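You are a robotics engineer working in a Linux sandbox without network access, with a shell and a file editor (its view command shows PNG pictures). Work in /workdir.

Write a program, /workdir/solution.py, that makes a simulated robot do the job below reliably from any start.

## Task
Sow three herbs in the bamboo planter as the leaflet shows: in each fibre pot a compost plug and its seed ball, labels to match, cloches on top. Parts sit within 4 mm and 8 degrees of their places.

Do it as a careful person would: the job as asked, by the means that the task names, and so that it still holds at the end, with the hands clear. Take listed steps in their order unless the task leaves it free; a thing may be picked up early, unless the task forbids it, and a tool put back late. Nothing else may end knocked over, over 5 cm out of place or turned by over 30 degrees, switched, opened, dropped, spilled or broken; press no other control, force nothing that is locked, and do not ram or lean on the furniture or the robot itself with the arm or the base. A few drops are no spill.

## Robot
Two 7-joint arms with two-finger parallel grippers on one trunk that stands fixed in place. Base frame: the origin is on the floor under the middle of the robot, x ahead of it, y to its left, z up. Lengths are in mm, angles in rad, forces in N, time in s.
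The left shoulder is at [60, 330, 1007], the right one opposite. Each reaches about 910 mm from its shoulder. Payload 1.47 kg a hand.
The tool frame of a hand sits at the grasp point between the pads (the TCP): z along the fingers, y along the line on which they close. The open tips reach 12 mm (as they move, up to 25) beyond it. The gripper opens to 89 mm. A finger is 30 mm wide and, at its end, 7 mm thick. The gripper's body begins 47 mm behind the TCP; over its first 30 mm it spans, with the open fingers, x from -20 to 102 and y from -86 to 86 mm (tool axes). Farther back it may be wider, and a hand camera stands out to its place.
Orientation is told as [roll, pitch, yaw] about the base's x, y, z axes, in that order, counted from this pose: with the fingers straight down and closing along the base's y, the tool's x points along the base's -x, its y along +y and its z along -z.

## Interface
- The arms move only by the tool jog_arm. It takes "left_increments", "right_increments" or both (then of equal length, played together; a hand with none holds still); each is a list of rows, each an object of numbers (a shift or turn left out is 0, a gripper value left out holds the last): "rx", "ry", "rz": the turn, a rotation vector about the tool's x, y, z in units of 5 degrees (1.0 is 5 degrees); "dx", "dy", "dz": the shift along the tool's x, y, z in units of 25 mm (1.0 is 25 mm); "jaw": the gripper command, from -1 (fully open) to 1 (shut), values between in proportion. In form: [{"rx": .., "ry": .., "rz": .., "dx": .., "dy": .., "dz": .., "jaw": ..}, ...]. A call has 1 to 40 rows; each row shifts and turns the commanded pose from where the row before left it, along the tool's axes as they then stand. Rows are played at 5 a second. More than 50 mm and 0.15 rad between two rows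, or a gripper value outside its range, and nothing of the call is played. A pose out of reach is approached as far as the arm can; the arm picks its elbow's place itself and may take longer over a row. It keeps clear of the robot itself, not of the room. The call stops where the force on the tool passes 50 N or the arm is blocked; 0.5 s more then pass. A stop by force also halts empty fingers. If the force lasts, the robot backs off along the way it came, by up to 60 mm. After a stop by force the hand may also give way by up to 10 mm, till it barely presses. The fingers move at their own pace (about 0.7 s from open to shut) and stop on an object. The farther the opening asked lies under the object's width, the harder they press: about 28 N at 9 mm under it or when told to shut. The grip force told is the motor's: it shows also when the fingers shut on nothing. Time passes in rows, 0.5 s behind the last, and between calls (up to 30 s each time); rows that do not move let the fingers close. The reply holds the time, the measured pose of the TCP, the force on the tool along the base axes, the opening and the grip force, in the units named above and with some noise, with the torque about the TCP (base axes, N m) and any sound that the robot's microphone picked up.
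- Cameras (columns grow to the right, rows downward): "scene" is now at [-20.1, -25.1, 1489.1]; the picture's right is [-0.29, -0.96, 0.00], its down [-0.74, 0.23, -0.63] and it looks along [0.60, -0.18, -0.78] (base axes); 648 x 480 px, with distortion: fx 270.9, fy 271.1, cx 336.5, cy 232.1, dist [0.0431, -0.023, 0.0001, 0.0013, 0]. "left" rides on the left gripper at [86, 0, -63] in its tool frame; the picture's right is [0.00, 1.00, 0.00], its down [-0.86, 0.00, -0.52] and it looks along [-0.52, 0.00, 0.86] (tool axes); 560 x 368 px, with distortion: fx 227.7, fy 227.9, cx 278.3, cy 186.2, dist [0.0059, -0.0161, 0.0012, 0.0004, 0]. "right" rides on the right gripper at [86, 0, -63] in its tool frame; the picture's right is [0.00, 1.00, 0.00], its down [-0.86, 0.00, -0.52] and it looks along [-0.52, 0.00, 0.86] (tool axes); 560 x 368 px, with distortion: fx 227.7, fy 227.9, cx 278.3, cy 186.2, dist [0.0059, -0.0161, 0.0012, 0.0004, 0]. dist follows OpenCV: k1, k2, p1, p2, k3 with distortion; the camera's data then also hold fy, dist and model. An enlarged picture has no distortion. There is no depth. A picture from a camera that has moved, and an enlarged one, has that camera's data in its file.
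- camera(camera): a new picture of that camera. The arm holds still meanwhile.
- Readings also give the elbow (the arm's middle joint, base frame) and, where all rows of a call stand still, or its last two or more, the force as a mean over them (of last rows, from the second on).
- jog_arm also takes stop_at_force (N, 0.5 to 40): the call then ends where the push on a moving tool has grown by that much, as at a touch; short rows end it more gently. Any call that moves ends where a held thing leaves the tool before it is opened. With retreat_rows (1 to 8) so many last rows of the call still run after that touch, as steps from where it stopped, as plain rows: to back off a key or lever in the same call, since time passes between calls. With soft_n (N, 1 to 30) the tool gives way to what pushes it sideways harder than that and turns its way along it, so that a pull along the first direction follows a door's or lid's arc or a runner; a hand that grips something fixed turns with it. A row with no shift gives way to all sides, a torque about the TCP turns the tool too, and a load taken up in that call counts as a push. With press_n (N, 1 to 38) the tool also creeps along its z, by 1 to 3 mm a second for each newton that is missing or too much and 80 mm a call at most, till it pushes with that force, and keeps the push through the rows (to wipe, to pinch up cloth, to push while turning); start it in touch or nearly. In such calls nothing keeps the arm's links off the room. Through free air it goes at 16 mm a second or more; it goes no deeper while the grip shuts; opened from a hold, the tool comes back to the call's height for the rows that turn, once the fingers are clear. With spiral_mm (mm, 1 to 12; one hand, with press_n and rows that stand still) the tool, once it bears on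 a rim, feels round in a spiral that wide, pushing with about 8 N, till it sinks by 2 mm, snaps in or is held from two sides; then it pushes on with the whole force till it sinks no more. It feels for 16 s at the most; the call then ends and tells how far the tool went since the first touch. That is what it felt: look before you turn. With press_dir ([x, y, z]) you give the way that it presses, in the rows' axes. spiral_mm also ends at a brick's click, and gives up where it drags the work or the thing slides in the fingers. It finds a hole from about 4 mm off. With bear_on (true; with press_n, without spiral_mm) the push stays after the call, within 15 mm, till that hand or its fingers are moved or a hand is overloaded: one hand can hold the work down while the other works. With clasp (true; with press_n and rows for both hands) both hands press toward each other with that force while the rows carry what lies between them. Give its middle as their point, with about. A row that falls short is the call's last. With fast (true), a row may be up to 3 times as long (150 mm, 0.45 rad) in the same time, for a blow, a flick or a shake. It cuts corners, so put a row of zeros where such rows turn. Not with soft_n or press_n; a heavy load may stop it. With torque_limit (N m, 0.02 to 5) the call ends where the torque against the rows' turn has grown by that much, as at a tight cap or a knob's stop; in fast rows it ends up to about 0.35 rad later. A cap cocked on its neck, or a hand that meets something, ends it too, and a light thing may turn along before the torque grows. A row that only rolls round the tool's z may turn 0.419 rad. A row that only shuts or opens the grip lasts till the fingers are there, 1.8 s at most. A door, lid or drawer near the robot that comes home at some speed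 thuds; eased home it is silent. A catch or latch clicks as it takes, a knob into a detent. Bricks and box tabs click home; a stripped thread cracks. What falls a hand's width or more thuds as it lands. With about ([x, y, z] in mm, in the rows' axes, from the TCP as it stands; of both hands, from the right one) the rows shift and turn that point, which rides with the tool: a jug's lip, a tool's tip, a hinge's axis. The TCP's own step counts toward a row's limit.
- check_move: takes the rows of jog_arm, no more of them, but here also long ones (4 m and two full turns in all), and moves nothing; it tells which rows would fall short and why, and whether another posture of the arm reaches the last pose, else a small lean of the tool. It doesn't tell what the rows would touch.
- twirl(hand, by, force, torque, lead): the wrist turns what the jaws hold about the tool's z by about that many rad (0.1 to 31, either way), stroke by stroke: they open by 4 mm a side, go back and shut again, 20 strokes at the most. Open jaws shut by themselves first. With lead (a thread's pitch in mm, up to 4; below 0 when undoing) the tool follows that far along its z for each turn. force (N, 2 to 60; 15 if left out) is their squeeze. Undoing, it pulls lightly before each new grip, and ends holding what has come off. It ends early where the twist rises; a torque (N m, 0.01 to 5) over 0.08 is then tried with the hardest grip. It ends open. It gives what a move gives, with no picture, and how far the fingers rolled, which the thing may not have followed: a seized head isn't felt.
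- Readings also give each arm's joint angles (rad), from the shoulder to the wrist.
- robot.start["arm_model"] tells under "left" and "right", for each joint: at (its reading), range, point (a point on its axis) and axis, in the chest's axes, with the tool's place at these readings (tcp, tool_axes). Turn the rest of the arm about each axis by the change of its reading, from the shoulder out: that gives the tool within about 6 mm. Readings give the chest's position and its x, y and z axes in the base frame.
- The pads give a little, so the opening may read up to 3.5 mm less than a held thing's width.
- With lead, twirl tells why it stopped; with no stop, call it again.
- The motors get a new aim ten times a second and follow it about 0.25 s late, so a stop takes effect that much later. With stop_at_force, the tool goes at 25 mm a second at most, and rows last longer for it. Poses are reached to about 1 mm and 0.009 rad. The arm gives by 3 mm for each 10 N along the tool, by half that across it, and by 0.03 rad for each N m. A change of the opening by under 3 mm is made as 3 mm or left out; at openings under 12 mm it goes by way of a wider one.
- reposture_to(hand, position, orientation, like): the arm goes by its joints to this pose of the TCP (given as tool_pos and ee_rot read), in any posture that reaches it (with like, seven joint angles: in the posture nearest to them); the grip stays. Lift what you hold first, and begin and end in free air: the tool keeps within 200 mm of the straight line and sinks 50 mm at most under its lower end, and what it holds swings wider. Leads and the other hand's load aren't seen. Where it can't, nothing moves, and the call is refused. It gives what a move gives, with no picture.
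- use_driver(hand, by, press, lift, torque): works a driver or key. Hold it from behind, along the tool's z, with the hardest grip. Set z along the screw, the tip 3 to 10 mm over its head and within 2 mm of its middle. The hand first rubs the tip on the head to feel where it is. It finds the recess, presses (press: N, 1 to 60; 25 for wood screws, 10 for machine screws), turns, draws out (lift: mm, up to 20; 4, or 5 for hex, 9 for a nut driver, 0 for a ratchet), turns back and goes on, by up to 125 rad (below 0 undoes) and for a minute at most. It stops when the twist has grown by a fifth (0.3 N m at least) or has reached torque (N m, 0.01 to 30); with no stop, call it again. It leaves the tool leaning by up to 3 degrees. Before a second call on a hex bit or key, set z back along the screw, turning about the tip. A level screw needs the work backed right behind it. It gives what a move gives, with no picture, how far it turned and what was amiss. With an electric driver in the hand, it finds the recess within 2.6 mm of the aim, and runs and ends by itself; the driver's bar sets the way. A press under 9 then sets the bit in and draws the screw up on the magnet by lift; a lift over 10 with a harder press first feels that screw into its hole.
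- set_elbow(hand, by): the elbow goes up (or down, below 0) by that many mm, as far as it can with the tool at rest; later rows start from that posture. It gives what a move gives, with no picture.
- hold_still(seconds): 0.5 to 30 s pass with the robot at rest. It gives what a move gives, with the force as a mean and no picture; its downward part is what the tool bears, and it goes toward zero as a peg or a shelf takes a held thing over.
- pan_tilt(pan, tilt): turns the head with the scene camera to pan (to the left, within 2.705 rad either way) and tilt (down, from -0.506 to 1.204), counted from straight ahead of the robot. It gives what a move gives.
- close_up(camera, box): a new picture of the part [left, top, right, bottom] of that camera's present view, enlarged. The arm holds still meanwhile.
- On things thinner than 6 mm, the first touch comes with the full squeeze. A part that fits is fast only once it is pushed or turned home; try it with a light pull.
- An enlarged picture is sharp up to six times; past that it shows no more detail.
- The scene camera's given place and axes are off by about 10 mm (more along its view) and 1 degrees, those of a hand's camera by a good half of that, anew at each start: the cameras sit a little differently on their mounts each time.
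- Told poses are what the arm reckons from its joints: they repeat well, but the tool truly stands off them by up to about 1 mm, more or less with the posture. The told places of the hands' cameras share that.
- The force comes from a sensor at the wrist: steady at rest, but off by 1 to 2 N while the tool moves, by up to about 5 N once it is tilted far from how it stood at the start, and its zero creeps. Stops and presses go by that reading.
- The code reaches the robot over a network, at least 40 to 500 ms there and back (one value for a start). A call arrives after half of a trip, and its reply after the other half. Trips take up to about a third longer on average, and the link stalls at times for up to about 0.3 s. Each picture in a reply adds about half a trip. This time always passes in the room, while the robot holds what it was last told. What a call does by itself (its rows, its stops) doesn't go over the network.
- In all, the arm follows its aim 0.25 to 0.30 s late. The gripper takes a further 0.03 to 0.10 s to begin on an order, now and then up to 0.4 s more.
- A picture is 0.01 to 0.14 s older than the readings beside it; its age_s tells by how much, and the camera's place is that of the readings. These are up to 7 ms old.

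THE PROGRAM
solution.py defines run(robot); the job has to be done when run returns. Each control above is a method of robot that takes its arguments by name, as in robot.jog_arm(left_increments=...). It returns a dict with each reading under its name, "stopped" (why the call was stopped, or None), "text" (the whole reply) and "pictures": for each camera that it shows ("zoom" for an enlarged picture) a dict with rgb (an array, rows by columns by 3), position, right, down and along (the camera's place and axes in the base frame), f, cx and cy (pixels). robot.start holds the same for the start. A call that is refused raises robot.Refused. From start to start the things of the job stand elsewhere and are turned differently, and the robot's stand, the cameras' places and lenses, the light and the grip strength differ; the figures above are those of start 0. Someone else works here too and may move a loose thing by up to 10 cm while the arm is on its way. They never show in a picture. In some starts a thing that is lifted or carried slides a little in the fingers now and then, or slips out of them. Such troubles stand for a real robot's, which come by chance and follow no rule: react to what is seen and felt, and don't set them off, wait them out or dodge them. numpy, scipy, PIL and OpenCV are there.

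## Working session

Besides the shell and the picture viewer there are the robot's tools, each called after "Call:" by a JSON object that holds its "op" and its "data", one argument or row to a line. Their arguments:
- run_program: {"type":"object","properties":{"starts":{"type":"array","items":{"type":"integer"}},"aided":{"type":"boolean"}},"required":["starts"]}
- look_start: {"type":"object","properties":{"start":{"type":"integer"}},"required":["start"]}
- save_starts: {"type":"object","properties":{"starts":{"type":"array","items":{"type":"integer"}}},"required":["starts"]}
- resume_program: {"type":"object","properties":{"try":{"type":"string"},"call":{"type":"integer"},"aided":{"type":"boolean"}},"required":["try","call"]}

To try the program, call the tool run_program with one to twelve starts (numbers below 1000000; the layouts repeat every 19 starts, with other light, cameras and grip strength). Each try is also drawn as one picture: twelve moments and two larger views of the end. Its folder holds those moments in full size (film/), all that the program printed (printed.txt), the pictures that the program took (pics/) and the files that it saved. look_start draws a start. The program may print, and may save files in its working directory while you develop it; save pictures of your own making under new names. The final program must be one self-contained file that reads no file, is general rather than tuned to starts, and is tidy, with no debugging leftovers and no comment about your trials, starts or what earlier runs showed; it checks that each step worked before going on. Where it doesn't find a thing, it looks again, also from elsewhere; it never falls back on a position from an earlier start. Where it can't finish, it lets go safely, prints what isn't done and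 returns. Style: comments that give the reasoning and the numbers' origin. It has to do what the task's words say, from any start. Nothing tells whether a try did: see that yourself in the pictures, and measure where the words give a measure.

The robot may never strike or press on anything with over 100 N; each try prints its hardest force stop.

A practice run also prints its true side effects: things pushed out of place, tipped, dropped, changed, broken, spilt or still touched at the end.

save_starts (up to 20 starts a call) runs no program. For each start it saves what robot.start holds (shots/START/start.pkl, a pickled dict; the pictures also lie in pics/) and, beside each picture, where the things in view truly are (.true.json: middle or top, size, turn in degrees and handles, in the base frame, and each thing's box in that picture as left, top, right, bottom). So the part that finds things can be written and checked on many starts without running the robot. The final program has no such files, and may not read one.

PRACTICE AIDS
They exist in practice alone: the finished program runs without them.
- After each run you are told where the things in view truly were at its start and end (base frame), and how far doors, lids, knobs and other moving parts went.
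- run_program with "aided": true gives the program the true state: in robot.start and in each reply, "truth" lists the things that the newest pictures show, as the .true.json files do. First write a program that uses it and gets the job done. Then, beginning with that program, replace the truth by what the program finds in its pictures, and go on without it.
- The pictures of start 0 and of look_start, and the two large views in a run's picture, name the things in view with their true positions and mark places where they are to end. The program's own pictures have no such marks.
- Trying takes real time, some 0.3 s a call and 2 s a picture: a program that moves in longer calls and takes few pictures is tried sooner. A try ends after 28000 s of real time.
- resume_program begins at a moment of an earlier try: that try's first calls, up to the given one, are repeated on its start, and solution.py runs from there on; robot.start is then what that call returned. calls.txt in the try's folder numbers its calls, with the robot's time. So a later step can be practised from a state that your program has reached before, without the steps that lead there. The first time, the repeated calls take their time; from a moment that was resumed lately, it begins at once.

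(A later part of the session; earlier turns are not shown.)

```bash
cd /workdir && cat src/c_parts.py src/d_arm.py
```

```text
# ---------------------------------------------------------------------------- the parts

class Part:
    """A part of the kit.  Its frame starts in the middle of its foot, with z up its axis.
    The shapes were fitted to enlarged pictures of the parts."""
    name = ""
    body = None       # points whose convex hull holds the part
    stand = 0.0       # height of its foot over the table, as the kit is laid out
    marks = ()        # (feature, height, inner and outer radius) of rings that stand out
    least_mark = 0.0  # how clearly they do so at the least
    least_match = 0.6

    seat = (WELL_Y, 0.0)  # y and z of its foot in the planter's frame, once in place
    buried = 0.0          # so much of it is out of sight there
    entry = 0.0           # from this height over the seat on, something surrounds it
    drop = 0.0            # it is let go this high over the seat

    jaws = ()        # openings: to come down round it, to hold it, to let it go
    width = 0.0      # where it is gripped
    pinch = 0.0      # height of the fingertips on it
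    room = 1.0       # how much lower a corner of pitched fingers may reach

    def __init__(self, colour=None, pose=None):
        self.colour, self.pose = colour, pose
        self.station = None  # index of the station that it sits at
        self.held = False
        self.sunk = 0.0      # so much of it, from the foot up, is out of sight now

    def __str__(self):
        return f"{self.colour.__name__} {self.name}" if self.colour else self.name

    @property
    def height(self):
        return self.body[:, 2].max()

    @property
    def middle(self):
        return self.pose([0.0, 0.0, self.height / 2])

    def edges(self, view, pose):
        raise NotImplementedError

    def outline(self, view, pose):
        return [edge.where(edge.points[:, 2] >= self.sunk) for edge in self.edges(view, pose)]

    def fit(self, view, start, moves, reach, pivot=None):
        """Fit it near start, searching reach mm wide at first and 1 mm at last."""
        reaches = np.geomspace(reach, 1.0, 2 + int(np.log2(reach) * 1.3))
        return fit_outline(view, self.outline, start, moves, reaches,
                           pivot=(0.0, 0.0, self.sunk if pivot is None else pivot))

    def fit_standing(self, view, place, reach):
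        return self.fit(view, upright(*place), freedom(10, 10, 0.5), reach)

    def headings(self, pose):
        """Headings of the hand at which the fingers fit it."""
        return np.arange(0.0, 360.0, 15.0) + pose.yaw

    def grip(self, pitch):
        """Its pose in the tool frame when it is taken upright at that pitch.  Its axis runs
        through the middle of the fingertips, or nearer to their low corner if that would
        reach too deep."""
        aside = min(0.0, self.room / max(np.sin(np.radians(pitch)), 1e-6) - 15.0)
        axes = hand_axes(0.0, pitch).T
        return Pose(np.array([aside, 0.0, fingertip(self.width)]) - self.pinch * axes[:, 2], axes)


class Pot(Part):
    name = "fibre pot"
    wall, rim = lathe((19.8, 0), (28.8, 56)), lathe((31.7, 57.4), (31.2, 59.0))
    body = np.vstack([wall, rim])
    marks, least_mark = ((light, 58.5, 29.0, 32.0),), 0.10
    seat, buried, entry = (WELL_Y, -26.0), 34.0, 26.0
    # The pot gives 1 mm to the newton and cracks under a full squeeze: this holds with 5 N.
    jaws, width, pinch, room = (78.0, 53.0, 70.0), 55.0, 42.0, 8.0

    def edges(self, view, pose):
        oval = np.array([1.0, self.width / 62.0 if self.held else 1.0, 1.0])
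        wall, rim = self.wall * oval, self.rim * oval
        lip = Edge(*trace(circle(29.5, 59.0, 96)[::-1] * oval, 2.0), bright, 0.2)
        eye = pose.inverse()(view.camera.p)
        # The lip shows against the shaded inside only on the camera's side.
        return [silhouette(view, pose, rim, bright, 0.12, behind=wall),
                silhouette(view, pose, wall, bright, 0.10, behind=rim),
                lip.where((lip.points[:, :2] @ eye[:2] > 0) & (eye[2] > self.height))]


class Plug(Part):
    name = "compost plug"
    body = lathe((15.1, 0), (22.5, 40.8), (21.0, 43))
    marks, least_mark = ((dark, 43.0, 0.0, 21.0),), 0.35
    # The fingers do not fit into the pot beside it: they stop 1 mm over the rim.
    seat, buried, entry, drop = (WELL_Y, -23.0), 36.0, 55.0, 19.0
    jaws, width, pinch = (60.0, 40.0, 52.0), 44.0, 37.0

    def edges(self, view, pose):
        eye = pose.inverse()(view.camera.p)
        shape = silhouette(view, pose, self.body, dark, 0.2)
        if self.sunk:  # in the pot, a black gap borders it on the camera's side
            shape = shape.where(shape.points[:, :2] @ eye[:2] < 0)
        hole = Edge(*trace(circle(10.4, 41.0, 96), 1.5), dark, 0.15)
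        return [shape, hole] if eye[2] > 80.0 else [shape]


class Ball(Part):
    name = "seed ball"
    body = lathe(*[(9 * np.sin(a), 9 - 9 * np.cos(a)) for a in np.linspace(0.01, np.pi, 13)])
    stand, least_mark, least_match = 12.0, 0.15, 0.8
    # The fingers stop 1 mm over the plug, and the ball falls into its hollow.
    seat, buried, entry, drop = (WELL_Y, 8.0), 8.0, 24.0, 8.0
    jaws, width, pinch = (34.0, 13.0, 24.0), 17.0, 5.0

    @property
    def marks(self):
        return ((self.colour, 9.0, 0.0, 9.0),)

    def edges(self, view, pose):
        return [silhouette(view, pose, self.body, self.colour, 0.05, 1.0)]


class Label(Part):
    name = "label"
    body = np.array([[x, y, z] for y in (-1.1, 1.1) for x, z in
                     [(8 * np.cos(a), 85 + 8 * np.sin(a)) for a in np.linspace(0, np.pi, 9)]
                     + [(side, z) for side in (-8, 8) for z in (9, 35, 60)] + [(-2.5, 0), (2.5, 0)]])
    stand, least_mark = 8.0, 0.06
    seat, buried, entry = (SLOT_Y, -26.0), 24.0, 26.0
    jaws, width, pinch, room = (20.0, 0.0, 16.0), 2.0, 73.0, 15.0

    def __init__(self, colour=None, pose=None):
        super().__init__(colour, pose)
        self.sunk = self.buried  # the holder's slots are as deep as the planter's

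    @property
    def marks(self):
        return [(self.colour, z, 0.0, 4.0) for z in (30.0, 45.0, 70.0, 88.0)]

    def edges(self, view, pose):
        return [silhouette(view, pose, self.body, self.colour, 0.04)]

    def fit_standing(self, view, place, reach):
        return max((self.fit(view, upright(*place, yaw), freedom(10, 10, 0.5, 2, 20), reach)
                    for yaw in range(0, 180, 30)), key=lambda fit: fit.match)

    def headings(self, pose):
        return np.array([0.0, 180.0]) + pose.yaw  # by its faces, which are printed alike


class Cloche(Part):
    name = "cloche"
    knob = lathe((8.8, 65.6), (8.8, 79.2), (7.8, 80))
    dome = lathe((39.1, 0), *[(37.7 * np.cos(a), 31.6 + 34.2 * np.sin(a))
                              for a in np.radians(np.arange(0, 80, 10))])
    body = np.vstack([knob, dome])
    marks, least_mark = ((green, 76.0, 0.0, 9.0),), 0.06
    entry = 32.0
    jaws, width, pinch, room = (44.0, 10.0, 40.0), 17.0, 67.0, 1.0

    def edges(self, view, pose):
        return [silhouette(view, pose, self.knob, green, 0.05, 1.0),
                silhouette(view, pose, self.dome, glass, 0.025, 3.0, behind=self.knob)]


def find_standing(view, part, middle, half):
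    """Fits of parts like this one that stand in the level square round middle."""
    cell = max(half / 200.0, 1.0)
    score = 0.0
    for feature, z, inner, outer in part.marks:
        image, places = view.plan(view.map(feature), middle + z * UP, half, cell)
        free = view.plan(view.free, middle + z * UP, half, cell)[0]
        steps = np.arange(-int((outer + 8) / cell), int((outer + 8) / cell) + 1) * cell
        r = np.hypot(*np.meshgrid(steps, steps))
        means, shown = [], 1.0
        for area in ((r >= inner) & (r <= outer),
                     (np.abs(r - outer - 5) <= 3) | (np.abs(r - inner + 5) <= 3)):
            kernel = (area / area.sum()).astype(np.float32)
            share = cv2.filter2D(free, -1, kernel)
            means.append(cv2.filter2D(image * free, -1, kernel) / np.maximum(share, 0.01))
            shown = shown * (share > 0.6)
        score = score + shown * (means[0] - means[1]) / len(part.marks)
    peaks = np.argwhere((score == maximum_filter(score, int(24 / cell)))
                        & (score > part.least_mark))
    fits = [part.fit_standing(view, np.r_[places[row, column, :2], middle[2]], 5.0)
            for row, column in sorted(peaks, key=lambda peak: -score[tuple(peak)])[:8]]
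    return [fit for fit in fits if fit.match > part.least_match and fit.seen > 0.5]


# ---------------------------------------------------------------------------- the robot

class Setback(Exception):
    """A step did not work; the job may go on after a new look."""


def read_pose(reply, hand):
    return Pose(np.array(reply[f"{hand}_tool_pos"], float),
                Rotation.from_euler("xyz", reply[f"{hand}_ee_rot"]).as_matrix() @ FINGERS_DOWN)


def rows_through(start, poses):
    """Rows for jog_arm, in its units of 25 mm and 5 degrees."""
    rows = []
    for before, pose in zip([start] + poses, poses):
        step = before.inverse() @ pose
        values = np.r_[step.p / 25.0, Rotation.from_matrix(step.R).as_rotvec(degrees=True) / 5.0]
        rows.append(dict(zip(("dx", "dy", "dz", "rx", "ry", "rz"), values.tolist())))
    return rows


class Arm:
    """The right arm, its gripper and its camera."""

    def __init__(self, robot):
        self.robot = robot
        self.read(robot.start)
        self.aim = self.tool
        self.lens = View(robot.start["pictures"]["right"])
        self.camera_in_tool = self.tool.inverse() @ self.lens.told
        self.mount, self.gains = None, 1.0  # set by the calibration
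        self.load, self.grip = None, None   # the part in the hand and its pose there

    def read(self, reply):
        self.tool = read_pose(reply, "right")
        self.opening = reply["right_grip_width"]
        return reply.get("stopped")

    @property
    def stance(self):
        return Stance.of(self.tool)

    def take_home_posture(self):
        """Elbow up and wrist unflipped, off to the right where the head sees past the arm.
        From this posture all of the table is reached without a change of branch."""
        self.read(self.robot.reposture_to(
            hand="right", position=[400.0, -560.0, 1100.0], orientation=[0.0, 0.0, 1.05],
            like=[-1.0, -0.2, 0.4, 1.9, 0.1, 1.5, 1.5]))
        self.aim = self.tool

    def set_jaws(self, opening):
        self.read(self.robot.jog_arm(
            right_increments=[{"jaw": float(1.0 - 2.0 * opening / FULL_OPENING)}]))

    def still_holds(self):
        """Empty fingers go to the opening asked.  A label is too thin to tell this way."""
        return self.opening > self.load.jaws[1] + 0.8 or self.load.width < 6.0

    def move(self, *goals, pace=40.0, touch=None):
        """Go straight from goal to goal and come to rest.  With touch, stop at that force.
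        Returns whether the way was free."""
        poses = [step.pose for start, goal in zip((self.stance,) + goals, goals)
                 for step in start.steps_to(goal, pace)]
        poses += poses[-1:] * 2
        limit = {} if touch is None else {"stop_at_force": touch}
        while poses:
            # Rows go on from the last aim.  The joints stick within some 0.6 mm of it, so
            # only half of the last miss is made up for: all of it would set them hunting.
            miss = self.aim.inverse() @ self.tool
            half = Rotation.from_rotvec(Rotation.from_matrix(miss.R).as_rotvec() / 2).as_matrix()
            rows = rows_through(self.aim @ Pose(miss.p / 2, half), poses[:40])
            stopped = self.read(self.robot.jog_arm(right_increments=rows, **limit))
            self.aim = poses[:40][-1]
            if stopped or np.linalg.norm(self.aim.p - self.tool.p) > 15.0:
                self.aim = self.tool
            if stopped:
                if self.load and not self.still_holds():
                    raise Setback(f"the {self.load} slipped out of the fingers")
                return False
            poses = poses[40:]
        return True

    def settle_at(self, goal, within=1.0, point=(0.0, 0.0, 0.0), along=np.eye(3)):
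        """Bring a point of the tool to where it is at goal, to within so much along those
        directions."""
        for _ in range(6):
            miss = goal.pose(point) - self.tool(point)
            if np.linalg.norm(along @ miss) < within and np.linalg.norm(miss) < 1.5:
                return
            if not self.move(goal):
                raise Setback("the hand was stopped on its way")
        if np.linalg.norm(goal.p - self.tool.p) > 3.0:
            raise Setback("the hand did not get to its place")

    def look(self, at=None, span=None):
        """A picture from the hand: all of its view, or span mm of it round a point."""
        if at is None:
            picture = self.robot.camera(camera="right")["pictures"]["right"]
        else:
            self.lens.camera = self.tool @ self.camera_in_tool @ (self.mount or Pose(np.zeros(3)))
            picture = close_up(self.robot, "right", self.lens, at, span)
        view = View(picture, self.mount, self.gains)
        self.tool = view.told @ self.camera_in_tool.inverse()
        for box in hand_boxes(self.opening)[:6]:
            view.hide(self.tool(box_corners(*box)), 2.0 if self.mount else 7.0)
        return view


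def close_up(robot, camera, view, at, span):
    """An enlarged picture of what lies within span mm round a point of that camera's view."""
    size = view.size * np.clip(span * view.scale(at) / view.size[0], 1 / 6, 1.0)
    corner = np.clip(view.project(at) - size / 2, 0, view.size - size)
    box = [int(v) for v in np.r_[corner, corner + size]]
    return robot.close_up(camera=camera, box=box)["pictures"]["zoom"]


def park_left_arm(robot):
    """Straight out to its own side, at a height where nothing stands."""
    start = read_pose(robot.start, "left")
    goal = np.array([400.0, 330.0, 1100.0])
    count = int(np.linalg.norm(goal - start.p) / 40.0) + 1
    poses = [start.shifted((goal - start.p) * (i + 1) / count) for i in range(count)]
    robot.jog_arm(left_increments=rows_through(start, poses))
```

```bash
cd /workdir && cat src/e_job.py; cat debug.py; cat build.sh
```

```text
# ---------------------------------------------------------------------------- the table

def grid(corners, spacing):
    """Points all over the parallelogram with those four corners."""
    a, b = corners[1] - corners[0], corners[3] - corners[0]
    s, t = np.meshgrid(*[np.linspace(0, 1, int(np.linalg.norm(v) / spacing) + 2) for v in (a, b)])
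    return corners[0] + s.reshape(-1, 1) * a + t.reshape(-1, 1) * b


class Table:
    """What is known to stand on the table."""

    def __init__(self, planter):
        self.planter = planter
        self.leaflet = None
        self.herbs = list(HERBS)
        self.parts = []

    @property
    def z(self):
        return self.planter.p[2] - PLANTER_HEIGHT

    def seat(self, part, station):
        return self.planter @ upright(STATIONS[station], *part.seat)

    def placed(self, kind, station):
        return next((p for p in self.parts if type(p) is kind and p.station == station), None)

    def loose(self, kind, colour):
        return [p for p in self.parts
                if type(p) is kind and p.colour is colour and p.station is None]

    def kit(self):
        """(kind, colour, count) of all the parts."""
        return ([(kind, None, 3) for kind in (Pot, Plug, Cloche)]
                + [(kind, colour, 1) for kind in (Ball, Label) for colour in HERBS])

    def obstacles(self, without=()):
        clouds = [self.planter(grid(rectangle(PLANTER_HALF), 12.0))]
        clouds += [p.pose(p.body[::1 + len(p.body) // 60]) for p in self.parts if p not in without]
        if self.leaflet:
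            clouds.append(self.leaflet(grid(LEAFLET, 16.0)))
        return np.vstack(clouds)

    def remeasure_planter(self, view, load=None):
        """Where the planter stands as this picture shows it.  That follows it if it has been
        pushed, and takes out the error of the arm's posture.  Returns whether it was seen."""
        view = view.without([p.pose(p.body) for p in self.parts])
        empty = not any(p.station is not None for p in self.parts)
        fit = fit_outline(view, planter_outline(empty), self.planter, freedom(2, 2, yaw=1),
                          (5, 3, 1.5, 1))
        if fit.match < 0.5:
            return False
        shift = fit.pose @ self.planter.inverse()
        for part in self.parts:
            if part.station is not None:
                part.pose = shift @ part.pose
        self.planter = fit.pose
        return True

    def floor(self, part, place):
        """How high the foot of such a part is when it stands at that place."""
        x, y = self.planter.inverse()(place)[:2]
        if abs(x) > PLANTER_HALF[0] or abs(y) > PLANTER_HALF[1]:
            return self.z + part.stand
        if min(np.hypot(x - station, y - part.seat[0]) for station in STATIONS) < 7.0:
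            return self.planter.p[2] + part.seat[1]
        return self.planter.p[2]

    def notice(self, views, kind, colour, count):
        """Search the pictures for the parts of one kind that are not in place yet."""
        sample = kind(colour)
        done = [p for p in self.parts
                if type(p) is kind and p.colour is colour and p.station is not None]
        levels = {self.z + sample.stand: 560.0}
        if done or self.loose(kind, colour) == [] and kind in (Pot, Plug, Cloche):
            levels.setdefault(self.planter.p[2], 150.0)
            levels.setdefault(self.planter.p[2] + sample.seat[1], 150.0)
        sightings = []
        for view in views:
            if self.leaflet:
                view = view.without([self.leaflet(LEAFLET)])
            for z, half in levels.items():
                for fit in find_standing(view, sample, np.r_[self.planter.p[:2], z], half):
                    place = fit.pose.p
                    if (abs(self.floor(sample, place) - z) < 1.0
                            and np.linalg.norm(place - SHOULDER) < 1020.0
                            and all(np.linalg.norm((place - p.pose.p)[:2]) > 25.0 for p in done)):
                        sightings.append((fit.match ** 4 * view.scale(place), fit.pose))
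        # A place counts by all the sightings near it, and the sharpest of those tells the pose.
        found = []
        while sightings and len(found) < count - len(done):
            near = np.array([[np.linalg.norm((a.p - b.p)[:2]) < 20.0 for _, a in sightings]
                             for _, b in sightings])
            group = near[np.argmax(near @ [weight for weight, _ in sightings])]
            found.append(kind(colour, max((s for s, member in zip(sightings, group) if member),
                                          key=lambda s: s[0])[1]))
            sightings = [s for s, member in zip(sightings, group) if not member]
        for part in self.loose(kind, colour):  # keep those that are merely out of view
            self.parts.remove(part)
            if len(found) < count - len(done) and all(
                    np.linalg.norm(part.pose.p - other.pose.p) > 40.0 for other in found):
                found.append(part)
        self.parts += found


# ---------------------------------------------------------------------------- the job

class Sower:
    # Where the hand looks from: x, y and z in the planter's frame, heading against the
    # planter's, pitch.  Each shows the planter and, beyond it, one side of the table.  The
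    # four headings and the two pitches set the camera's mount apart from the planter's place.
    LOOKOUTS = ((0, -70, 176, 90, 0), (-110, -30, 190, 180, 20), (0, -50, 226, 270, 25),
                (20, -50, 200, 340, 0))

    def __init__(self, robot):
        self.robot = robot
        self.arm = Arm(robot)
        self.table = None

    # ---- finding things

    def lookouts(self):
        planter = self.table.planter
        for x, y, z, heading, pitch in self.LOOKOUTS:
            stance = Stance(planter([x, y, z]), planter.yaw + heading, pitch)
            stance.heading = min(stance.heading, stance.outward + 325.0)
            yield stance

    def look_from_head(self):
        """The head's picture and the planter in it.  The head turns if it is not in view."""
        ahead = np.array([600.0, -100.0, TABLE_Z + PLANTER_HEIGHT])
        for pan in (None, -0.3, 0.2, -0.8):
            if pan is not None:
                self.robot.pan_tilt(pan=pan, tilt=0.85)
            wide = View(self.robot.camera(camera="scene")["pictures"]["scene"])
            near = View(close_up(self.robot, "scene", wide, ahead + [0, -100, 0], 1000.0))
            fit = find_planter(near, ahead, 500.0) or find_planter(wide, ahead, 500.0)
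            if fit:
                return wide, near, fit.pose
        raise Setback("the planter is nowhere to be seen")

    def survey(self):
        """Find the planter, calibrate the hand camera on it, and find everything else."""
        arm = self.arm
        wide, near, rough = self.look_from_head()
        table = self.table = Table(upright(*rough.p[:2], TABLE_Z + PLANTER_HEIGHT, rough.yaw))
        table.leaflet = find_leaflet(wide, rough)
        sightings, close, views = [], [], [near]
        for stance in list(self.lookouts()):
            self.travel(stance, margin=40.0)
            view = arm.look(table.planter.p, 360.0)
            fit = find_planter(view, table.planter.p, 220.0)
            if fit:
                fit = fit_outline(view, planter_outline(True), fit.pose, freedom(5, 5, 5, 1, 1),
                                  (1.5, 1.0, 1.0))
                sightings.append((view.told, view.told.inverse() @ fit.pose))
                close.append(view)
            views.append(arm.look())
        if len(sightings) < 3:
            raise Setback("the hand camera does not find the planter")
        arm.mount, table.planter, misfit = solve_mount(sightings)
        if misfit.max() > 5.0:
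            raise Setback("the planter moved while it was being measured")
        for view in close + views[1:]:
            view.camera = view.told @ arm.mount
        for view in (wide, near):
            view.camera = table.planter @ rough.inverse() @ view.told
        arm.gains = white_balance(close[0], table.planter)
        for view in close + views:
            view.rebalance(white_balance(near, table.planter) if view is near else arm.gains)
        table.leaflet = find_leaflet(wide, table.planter)
        table.herbs = next(filter(None, (read_herbs(v, table.planter) for v in close)), table.herbs)
        for entry in table.kit():
            table.notice(views, *entry)

    def search(self, kind, colour):
        """A loose part of that kind: one that is known, else one seen from here or from the
        lookouts."""
        count = 1 if colour else 3
        for stance in (None, self.arm.stance.raised(60.0), *self.lookouts()):
            if self.table.loose(kind, colour):
                break
            if stance is not None:
                if stance.spare_reach() < 5.0:
                    continue
                self.travel(stance)
            self.table.notice([self.arm.look()], kind, colour, count)
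        if not self.table.loose(kind, colour):
            raise Setback(f"no {kind(colour)} is to be seen")
        return self.table.loose(kind, colour)

    # ---- planning

    def travel(self, goal, margin=12.0):
        """Up, across and down, no higher than it takes to clear everything by margin."""
        arm, start = self.arm, self.arm.stance
        if np.linalg.norm(goal.p - start.p) + 2 * abs(goal.heading - start.heading) > 12.0:
            boxes = hand_boxes(arm.opening)
            if arm.load:
                held = arm.grip(arm.load.body)
                boxes.append((held.min(axis=0), held.max(axis=0)))
            points = self.table.obstacles([arm.load])
            for z in max(start.p[2], goal.p[2]) + np.arange(0.0, 200.0, 10.0):
                up, over = start.raised(z - start.p[2]), goal.raised(z - goal.p[2])
                if all(clearance(step.pose, boxes, points) > margin
                       for step in [up] + up.steps_to(over, 20.0)):
                    break
            else:
                raise Setback("there is no free way")
            if not arm.move(up, up, over, over, goal, pace=30.0 if arm.load else 45.0):
                raise Setback("the hand was stopped on its way")
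        arm.settle_at(goal, 1.5)

    @staticmethod
    def stance_for(foot, grip, heading):
        """The stance that holds a part upright with its foot there."""
        pitch = float(np.degrees(np.arctan2(grip.R[0, 2], -grip.R[2, 2])))
        return Stance(foot - hand_axes(heading, pitch) @ grip.p, heading, pitch)

    def best_stance(self, part, pose, grip, opening, rise, points):
        """(cost, stance) of the best heading to hold the part there and to rise with it.
        With the camera over the planter's far end the hand sees along all of it."""
        options = []
        for heading in part.headings(pose):
            stance = self.stance_for(pose.p, grip, heading)
            if min(stance.spare_reach(), stance.raised(rise).spare_reach()) < 10.0:
                continue
            room = clearance(stance.pose, hand_boxes(opening), points)
            if room > 1.0:
                options.append((4.0 * max(0.0, 12.0 - room)
                                + 0.05 * abs(wrap(heading - self.table.planter.yaw - 180.0)), stance))
        return min(options, key=lambda option: option[0], default=(np.inf, None))

    def plan(self, part, station):
        """The grip, and the headings to take and to put the part.  The hand pitches only as
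        far as the reach or the neighbours call for."""
        table = self.table
        seat = table.seat(part, station).shifted(part.drop * UP)
        at_pick = table.obstacles([part])
        at_seat = table.obstacles([part] + [p for p in table.parts
                                            if part.drop and p.station == station])
        carry = table.planter.p[2] + (95.0 if isinstance(part, (Cloche, Label)) else 50.0)
        options = []
        for pitch in range(0, 60, 5):
            grip = part.grip(pitch)
            take = self.best_stance(part, part.pose, grip, part.jaws[0], carry - part.pose.p[2],
                                    at_pick)
            put = self.best_stance(part, seat, grip, part.jaws[2], carry - seat.p[2], at_seat)
            options.append((0.5 * pitch + take[0] + put[0], grip, take[1], put[1]))
            if min(option[0] for option in options) < 0.5 * pitch:
                break
        cost, grip, take, put = min(options, key=lambda option: option[0])
        if cost == np.inf:
            raise Setback(f"the hand cannot get at the {part}")
        return grip, take.heading, put.heading

    # ---- taking and putting

    def take(self, part, station):
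        """Grip the part; returns the heading at which to put it."""
        arm, table = self.arm, self.table
        arm.set_jaws(part.jaws[0])
        moved = np.inf
        for _ in range(8):  # until two looks in a row show it at the same place
            if moved > 8.0:
                grip, heading, put_heading = self.plan(part, station)
            if isinstance(part, Label):
                heading += wrap(2 * (part.pose.yaw - heading)) / 2
            self.travel(self.stance_for(part.pose.p, grip, heading)
                        .raised(part.height - part.pinch + 18.0))
            view = arm.look(part.middle, 150.0)
            fit = part.fit_standing(view, part.pose.p, 6.0)
            if fit.match < part.least_match:
                fit = max(find_standing(view, part, part.pose.p, 60.0), default=None,
                          key=lambda fit: -np.linalg.norm(fit.pose.p - part.pose.p))
            if fit is None:
                table.parts.remove(part)
                raise Setback(f"the {part} is not where it was")
            spots = [[0.0, 0.0, part.pinch]]
            moved = np.linalg.norm(fit.pose(spots) - part.pose(spots))
            if isinstance(part, Label):
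                moved += 0.2 * abs(wrap(2 * (fit.pose.yaw - heading)) / 2)
            part.pose = fit.pose
            if moved < 1.5:
                break
        else:
            raise Setback(f"the {part} does not stay still")

        pinch = part.pose([0.0, 0.0, part.pinch])
        grasp = self.stance_for(pinch - part.pinch * UP, grip, heading)
        arm.move(grasp, pace=6.0, touch=4.0)
        if arm.tool.p[2] > grasp.p[2] + 2.5:
            raise Setback(f"the fingers met something on the way down to the {part}")
        if isinstance(part, Pot):
            arm.set_jaws(part.width + 7.0)  # a short last stroke does not hit the thin wall
        arm.set_jaws(part.jaws[1])
        standing = Pose(pinch - part.pinch * UP, turn("z", heading))
        arm.load, arm.grip = part, arm.tool.inverse() @ standing
        part.station, part.sunk, part.held = None, 0.0, True
        if not arm.still_holds() or arm.opening > part.width + 5.0:
            raise Setback(f"the fingers did not close on the {part}")
        arm.move(arm.stance.raised(34.0), pace=12.0)
        return put_heading

    def measure_load(self, view):
        """The pads keep the part between them, but it may have slid or turned there."""
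        arm, part = self.arm, self.arm.load
        across = arm.tool.R[:, 1]
        ahead, zero = np.cross(across, UP), np.zeros(3)
        sink = 0.3 if isinstance(part, Label) else 2.0  # seen edge on, a label shows no size
        moves = [np.r_[3.0 * ahead, zero], np.r_[3.0 * across, zero], np.r_[sink * UP, zero]]
        if not isinstance(part, Ball):
            moves.append(np.r_[zero, 3.0 * across])
        if isinstance(part, Label):
            moves.append(np.r_[zero, 0.5 * ahead])
        for reach in (3.0, 10.0):
            fit = part.fit(view, arm.tool @ arm.grip, moves, reach, part.pinch)
            if fit.match > 0.5:
                part.pose, arm.grip = fit.pose, arm.tool.inverse() @ fit.pose
                return
        raise Setback(f"the {part} is not in the fingers as it should be")

    def target(self, part, station):
        """Where the foot goes: a plug into the middle of its pot, a ball into its plug's."""
        seat = self.table.seat(part, station).p
        under = self.table.placed({Plug: Pot, Ball: Plug}.get(type(part)), station)
        return seat if under is None else np.r_[under.pose([0, 0, under.height])[:2], seat[2]]

    def line_up(self, part, station, heading, aside):
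        """Hold the part just over its way in, by a picture that shows both it and the planter.
        Returns the stance that would seat it."""
        arm, table = self.arm, self.table
        lift = part.entry + 7.0
        for look in range(4):
            if isinstance(part, Label):
                heading += wrap(2 * (table.planter.yaw - heading)) / 2
            seated = self.stance_for(self.target(part, station) + aside, arm.grip, heading)
            hover = seated.raised(lift)
            shift = np.linalg.norm(hover.pose(arm.grip.p) - arm.tool(arm.grip.p))
            self.travel(hover)
            if look > 0 and shift < 2.5:
                break
            view = arm.look(self.target(part, station) + (lift + 8.0) * UP, 210.0)
            self.measure_load(view)
            if not table.remeasure_planter(view):
                raise Setback("the planter is not where it was")
        if isinstance(part, Label):
            arm.settle_at(hover, 0.35, arm.grip.p, table.planter.R[:, 1])
        else:
            arm.settle_at(hover, 0.7, arm.grip.p, np.eye(3)[:2])
        return seated

    def put(self, part, station, heading):
        arm = self.arm
        # A label has 0.8 mm of play in its slot: if it lands beside it, feel to either side.
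        for aside in (0.0, 0.0, 0.7, -0.7, 1.4, -1.4):
            seated = self.line_up(part, station, heading, aside * self.table.planter.R[:, 1])
            goal = seated.raised(part.drop)
            arm.move(goal, pace=4.0, touch=3.0)
            if arm.tool.p[2] < goal.p[2] + (12.0 if isinstance(part, Label) else 3.5):
                break
            arm.move(seated.raised(part.entry + 7.0), pace=12.0)
        else:
            raise Setback(f"the {part} does not go into its place")
        arm.set_jaws(part.jaws[2])
        arm.load = None
        part.pose, part.sunk, part.held = self.table.seat(part, station), part.buried, False
        arm.move(arm.stance.raised(max(part.height - part.pinch + 22.0, 45.0)), pace=15.0)

    def inspect(self, part, station):
        """Measure the part at its station; how far it sits from its place, in mm."""
        table = self.table
        view = self.arm.look(part.middle, 210.0)
        table.remeasure_planter(view)
        seat = table.seat(part, station)
        moves = freedom(4, 4, 0.5, 0.0 if isinstance(part, Ball) else 2.0)
        fit = part.fit(view, seat, moves, 6.0)
        if fit.match < 0.5:
            table.parts.remove(part)
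            raise Setback(f"the {part} is not in its place")
        part.pose = fit.pose
        return np.linalg.norm((part.middle - seat.p)[:2]) + max(0.0, fit.pose.tilt - 5.0)

    def let_go(self):
        """After a setback: set down what the hand holds, open it and rise clear."""
        arm, part = self.arm, self.arm.load
        if part is not None:
            arm.load = None
            self.table.parts.remove(part)
            if arm.opening > part.jaws[1] + 0.8 or isinstance(part, Label):
                foot = (arm.tool @ arm.grip).p[2]
                arm.move(arm.stance.raised(self.table.z - foot), pace=4.0, touch=3.0)
            arm.set_jaws(part.jaws[2])
        top = self.table.planter.p[2] + 120.0
        if arm.tool.p[2] < top:
            arm.move(arm.stance.raised(top - arm.tool.p[2]), pace=15.0)

    def fill(self, kind, station):
        """Bring a part of that kind to the station; returns whether it sits there."""
        table = self.table
        colour = table.herbs[station] if kind in (Ball, Label) else None
        for attempt in range(3):
            try:
                seat = table.seat(kind, station).p
                part = min(self.search(kind, colour), key=lambda p: np.linalg.norm(p.pose.p - seat))
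                self.put(part, station, self.take(part, station))
                # The task allows 4 mm, of which 1 mm is kept for the error of measuring.
                if self.inspect(part, station) < 3.0 or part.drop:
                    part.station = station
                    return True
            except Setback as setback:
                print(f"{kind(colour)}, station {station + 1}: {setback}")
                self.let_go()
        return False

    def sow(self):
        self.survey()
        table = self.table
        for kind in (Pot, Plug, Ball, Label, Cloche):
            # The far station first, so that nothing is carried over what is already there.
            source = [p.pose.p for p in table.parts if type(p) is kind] or [table.planter.p]
            from_right = table.planter.inverse()(np.mean(source, axis=0))[0] > 0
            for station in (0, 1, 2) if from_right else (2, 1, 0):
                if not self.fill(kind, station):
                    print(f"Not done: {kind.name} at station {station + 1}")
                    return


def run(robot):
    sower = Sower(robot)
    park_left_arm(robot)
    sower.arm.take_home_posture()
    sower.sow()
    sower.travel(Stance(sower.table.planter([-60.0, -200.0, 230.0]), 150.0))


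# ---- development layer (not part of the final program)
import pickle as _pickle, time as _time, traceback as _tb, builtins as _b
np.set_printoptions(precision=2, suppress=True, linewidth=200)
_LOG=open('log.txt','w'); _S={'n':0,'calls':0,'truth':[],'t':0,'tag':''}
def _log(*a): _LOG.write(f"[{_S['calls']} {_S['t']:.0f}s] "+' '.join(str(x) for x in a)+'\n'); _LOG.flush()
def print(*a): _log('PRINT',*a); _b.print(*a)
class _R:
    def __init__(s,r): s.r=r; s.start=r.start; s.Refused=r.Refused
    def __getattr__(s,k):
        f=getattr(s.r,k)
        def g(**kw):
            assert _S['calls']<900,'dev cap'
            rep=f(**kw); _S['calls']+=1; _S['t']=rep.get('time',_S['t'])
            if rep.get('truth'): _S['truth']=rep['truth']
            if k in('camera','close_up'):
                pic=dict(list(rep['pictures'].values())[0]); pic['png']=cv2.imencode('.png',pic.pop('rgb')[...,::-1])[1]; _S['n']+=1
                w=_S['w']; a=w.arm; P=lambda p:None if p is None else (p.p,p.R)
                _pickle.dump(dict(pic=pic,cam=kw['camera'],truth=rep.get('truth'),pose=P(a.tool),width=a.opening,mount=P(a.mount),gains=a.gains,grip=P(a.grip) if a.load else None,planter=P(w.table.planter) if w.table else None,leaflet=P(w.table.leaflet) if w.table else None,
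                    parts=[(type(p).__name__,p.colour and p.colour.__name__,P(p.pose),p.station,p.sunk,p is a.load) for p in w.table.parts] if w.table else []),open(f"{_S['n']:03d}_{_S['tag']}.pkl",'wb'))
            else:
                ex=[l[:160] for l in rep['text'].split('\n') if not l.startswith(('left','right','time','chest','head'))]
                if ex: _log('   reply',ex,rep.get('right_tool_pos'),rep.get('right_force'),rep.get('right_grip_width'))
                _S['rep']=rep
            return rep
        return g
def _wrap(cls,name,post):
    f=getattr(cls,name)
    def g(self,*a,**k):
        old=_S['tag']
        if name in('take','line_up','inspect'): _S['tag']=f"{type(a[0]).__name__}{a[1]}_{name}"
        if name in('search','survey'): _S['tag']=name
        r=f(self,*a,**k); post(self,r,*a,**k); _S['tag']=old; return r
    setattr(cls,name,g)
def _truth(key,near):
    T=[t for t in _S['truth'] if key in t['name']]
    if not T: return ''
    t=min(T,key=lambda t:np.linalg.norm(near-t['centre'])); return f"| est-true {near-t['centre']} tilt {t['tilt']}"
def _mv(s,r,*goals,**k):
    g=goals[-1]; e=s.tool.p-g.p; w=Rotation.from_matrix(s.tool.R@g.pose.R.T).as_rotvec(degrees=True); rep=_S['rep']
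    _log('  move',g.p.round(1),round(g.heading),round(g.pitch,1),'top',round(max(x.p[2] for x in goals)),k,'err',e.round(1),w.round(1),'q',np.round(rep['right_joint angles'],1),'F',rep['right_force'],'' if r else 'STOPPED')
_wrap(Arm,'move',_mv)
_wrap(Arm,'set_jaws',lambda s,r,o:_log('  jaws',o,s.opening,_S['rep']['right_grip_force']))
_pf=Part.fit
def _fit(s,view,start,moves,reach,pivot=None):
    f=_pf(s,view,start,moves,reach,pivot)
    if s.pose is not None and (not isinstance(s,Label) or pivot or 'inspect' in _S['tag']): _log('  fit',_S['n'],s,f'm {f.match:.2f} seen {f.seen:.2f} d',(f.pose.p-start.p),f'tilt {f.pose.tilt:.1f}',_truth(s.name,f.pose([0,0,s.height/2])))
    return f
Part.fit=_fit
_wrap(Label,'fit_standing',lambda s,f,v,p,r:s.pose is not None and _log('  fit',_S['n'],s,f'm {f.match:.2f} d',f.pose.p-p,f'tilt {f.pose.tilt:.1f} yaw {f.pose.yaw:.1f}',_truth(s.name,f.pose([0,0,s.height/2]))))
_wrap(Table,'remeasure_planter',lambda s,r,*a:_log('  planter',r,s.planter.p,round(s.planter.yaw,2)))
_wrap(Sower,'survey',lambda s,r:_log('SURVEY',s.table.planter.p,round(s.table.planter.yaw,1),'mount',s.arm.mount.p,Rotation.from_matrix(s.arm.mount.R).as_rotvec(degrees=True),[h.__name__ for h in s.table.herbs],s.table.leaflet and s.table.leaflet.p,[(str(p),p.pose.p.round().tolist()) for p in s.table.parts]))
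_sm=solve_mount
def solve_mount(x):
    r=_sm(x); _log('misfit',r[2]); return r
_wrap(Sower,'search',lambda s,r,*a:None)
_wrap(Sower,'plan',lambda s,r,p,st:_log('PLAN',p,st,p.pose.p.round(),'pitch',round(np.degrees(np.arctan2(r[0].R[0,2],-r[0].R[2,2]))),round(r[1]),round(r[2])))
_wrap(Sower,'take',lambda s,r,*a:None)
_wrap(Sower,'line_up',lambda s,r,*a:None)
_wrap(Sower,'inspect',lambda s,r,p,st:_log('INSPECT',p,st,round(r,2),(s.table.seat(p,st).inverse()(p.middle))[:2],round(p.pose.tilt,1)))
_init=Sower.__init__
def _i(s,r): _S['w']=s; _init(s,r)
Sower.__init__=_i
_run=run
def run(robot):
    try: _run(_R(robot))
    except Exception: _log(_tb.format_exc()); raise
    _log('END cpu',_time.process_time())
cat src/[a-z]_*.py > solution.py
[ "$1" = dev ] && cat debug.py >> solution.py
python -c "import ast;ast.parse(open('solution.py').read())"; wc -l solution.py
```

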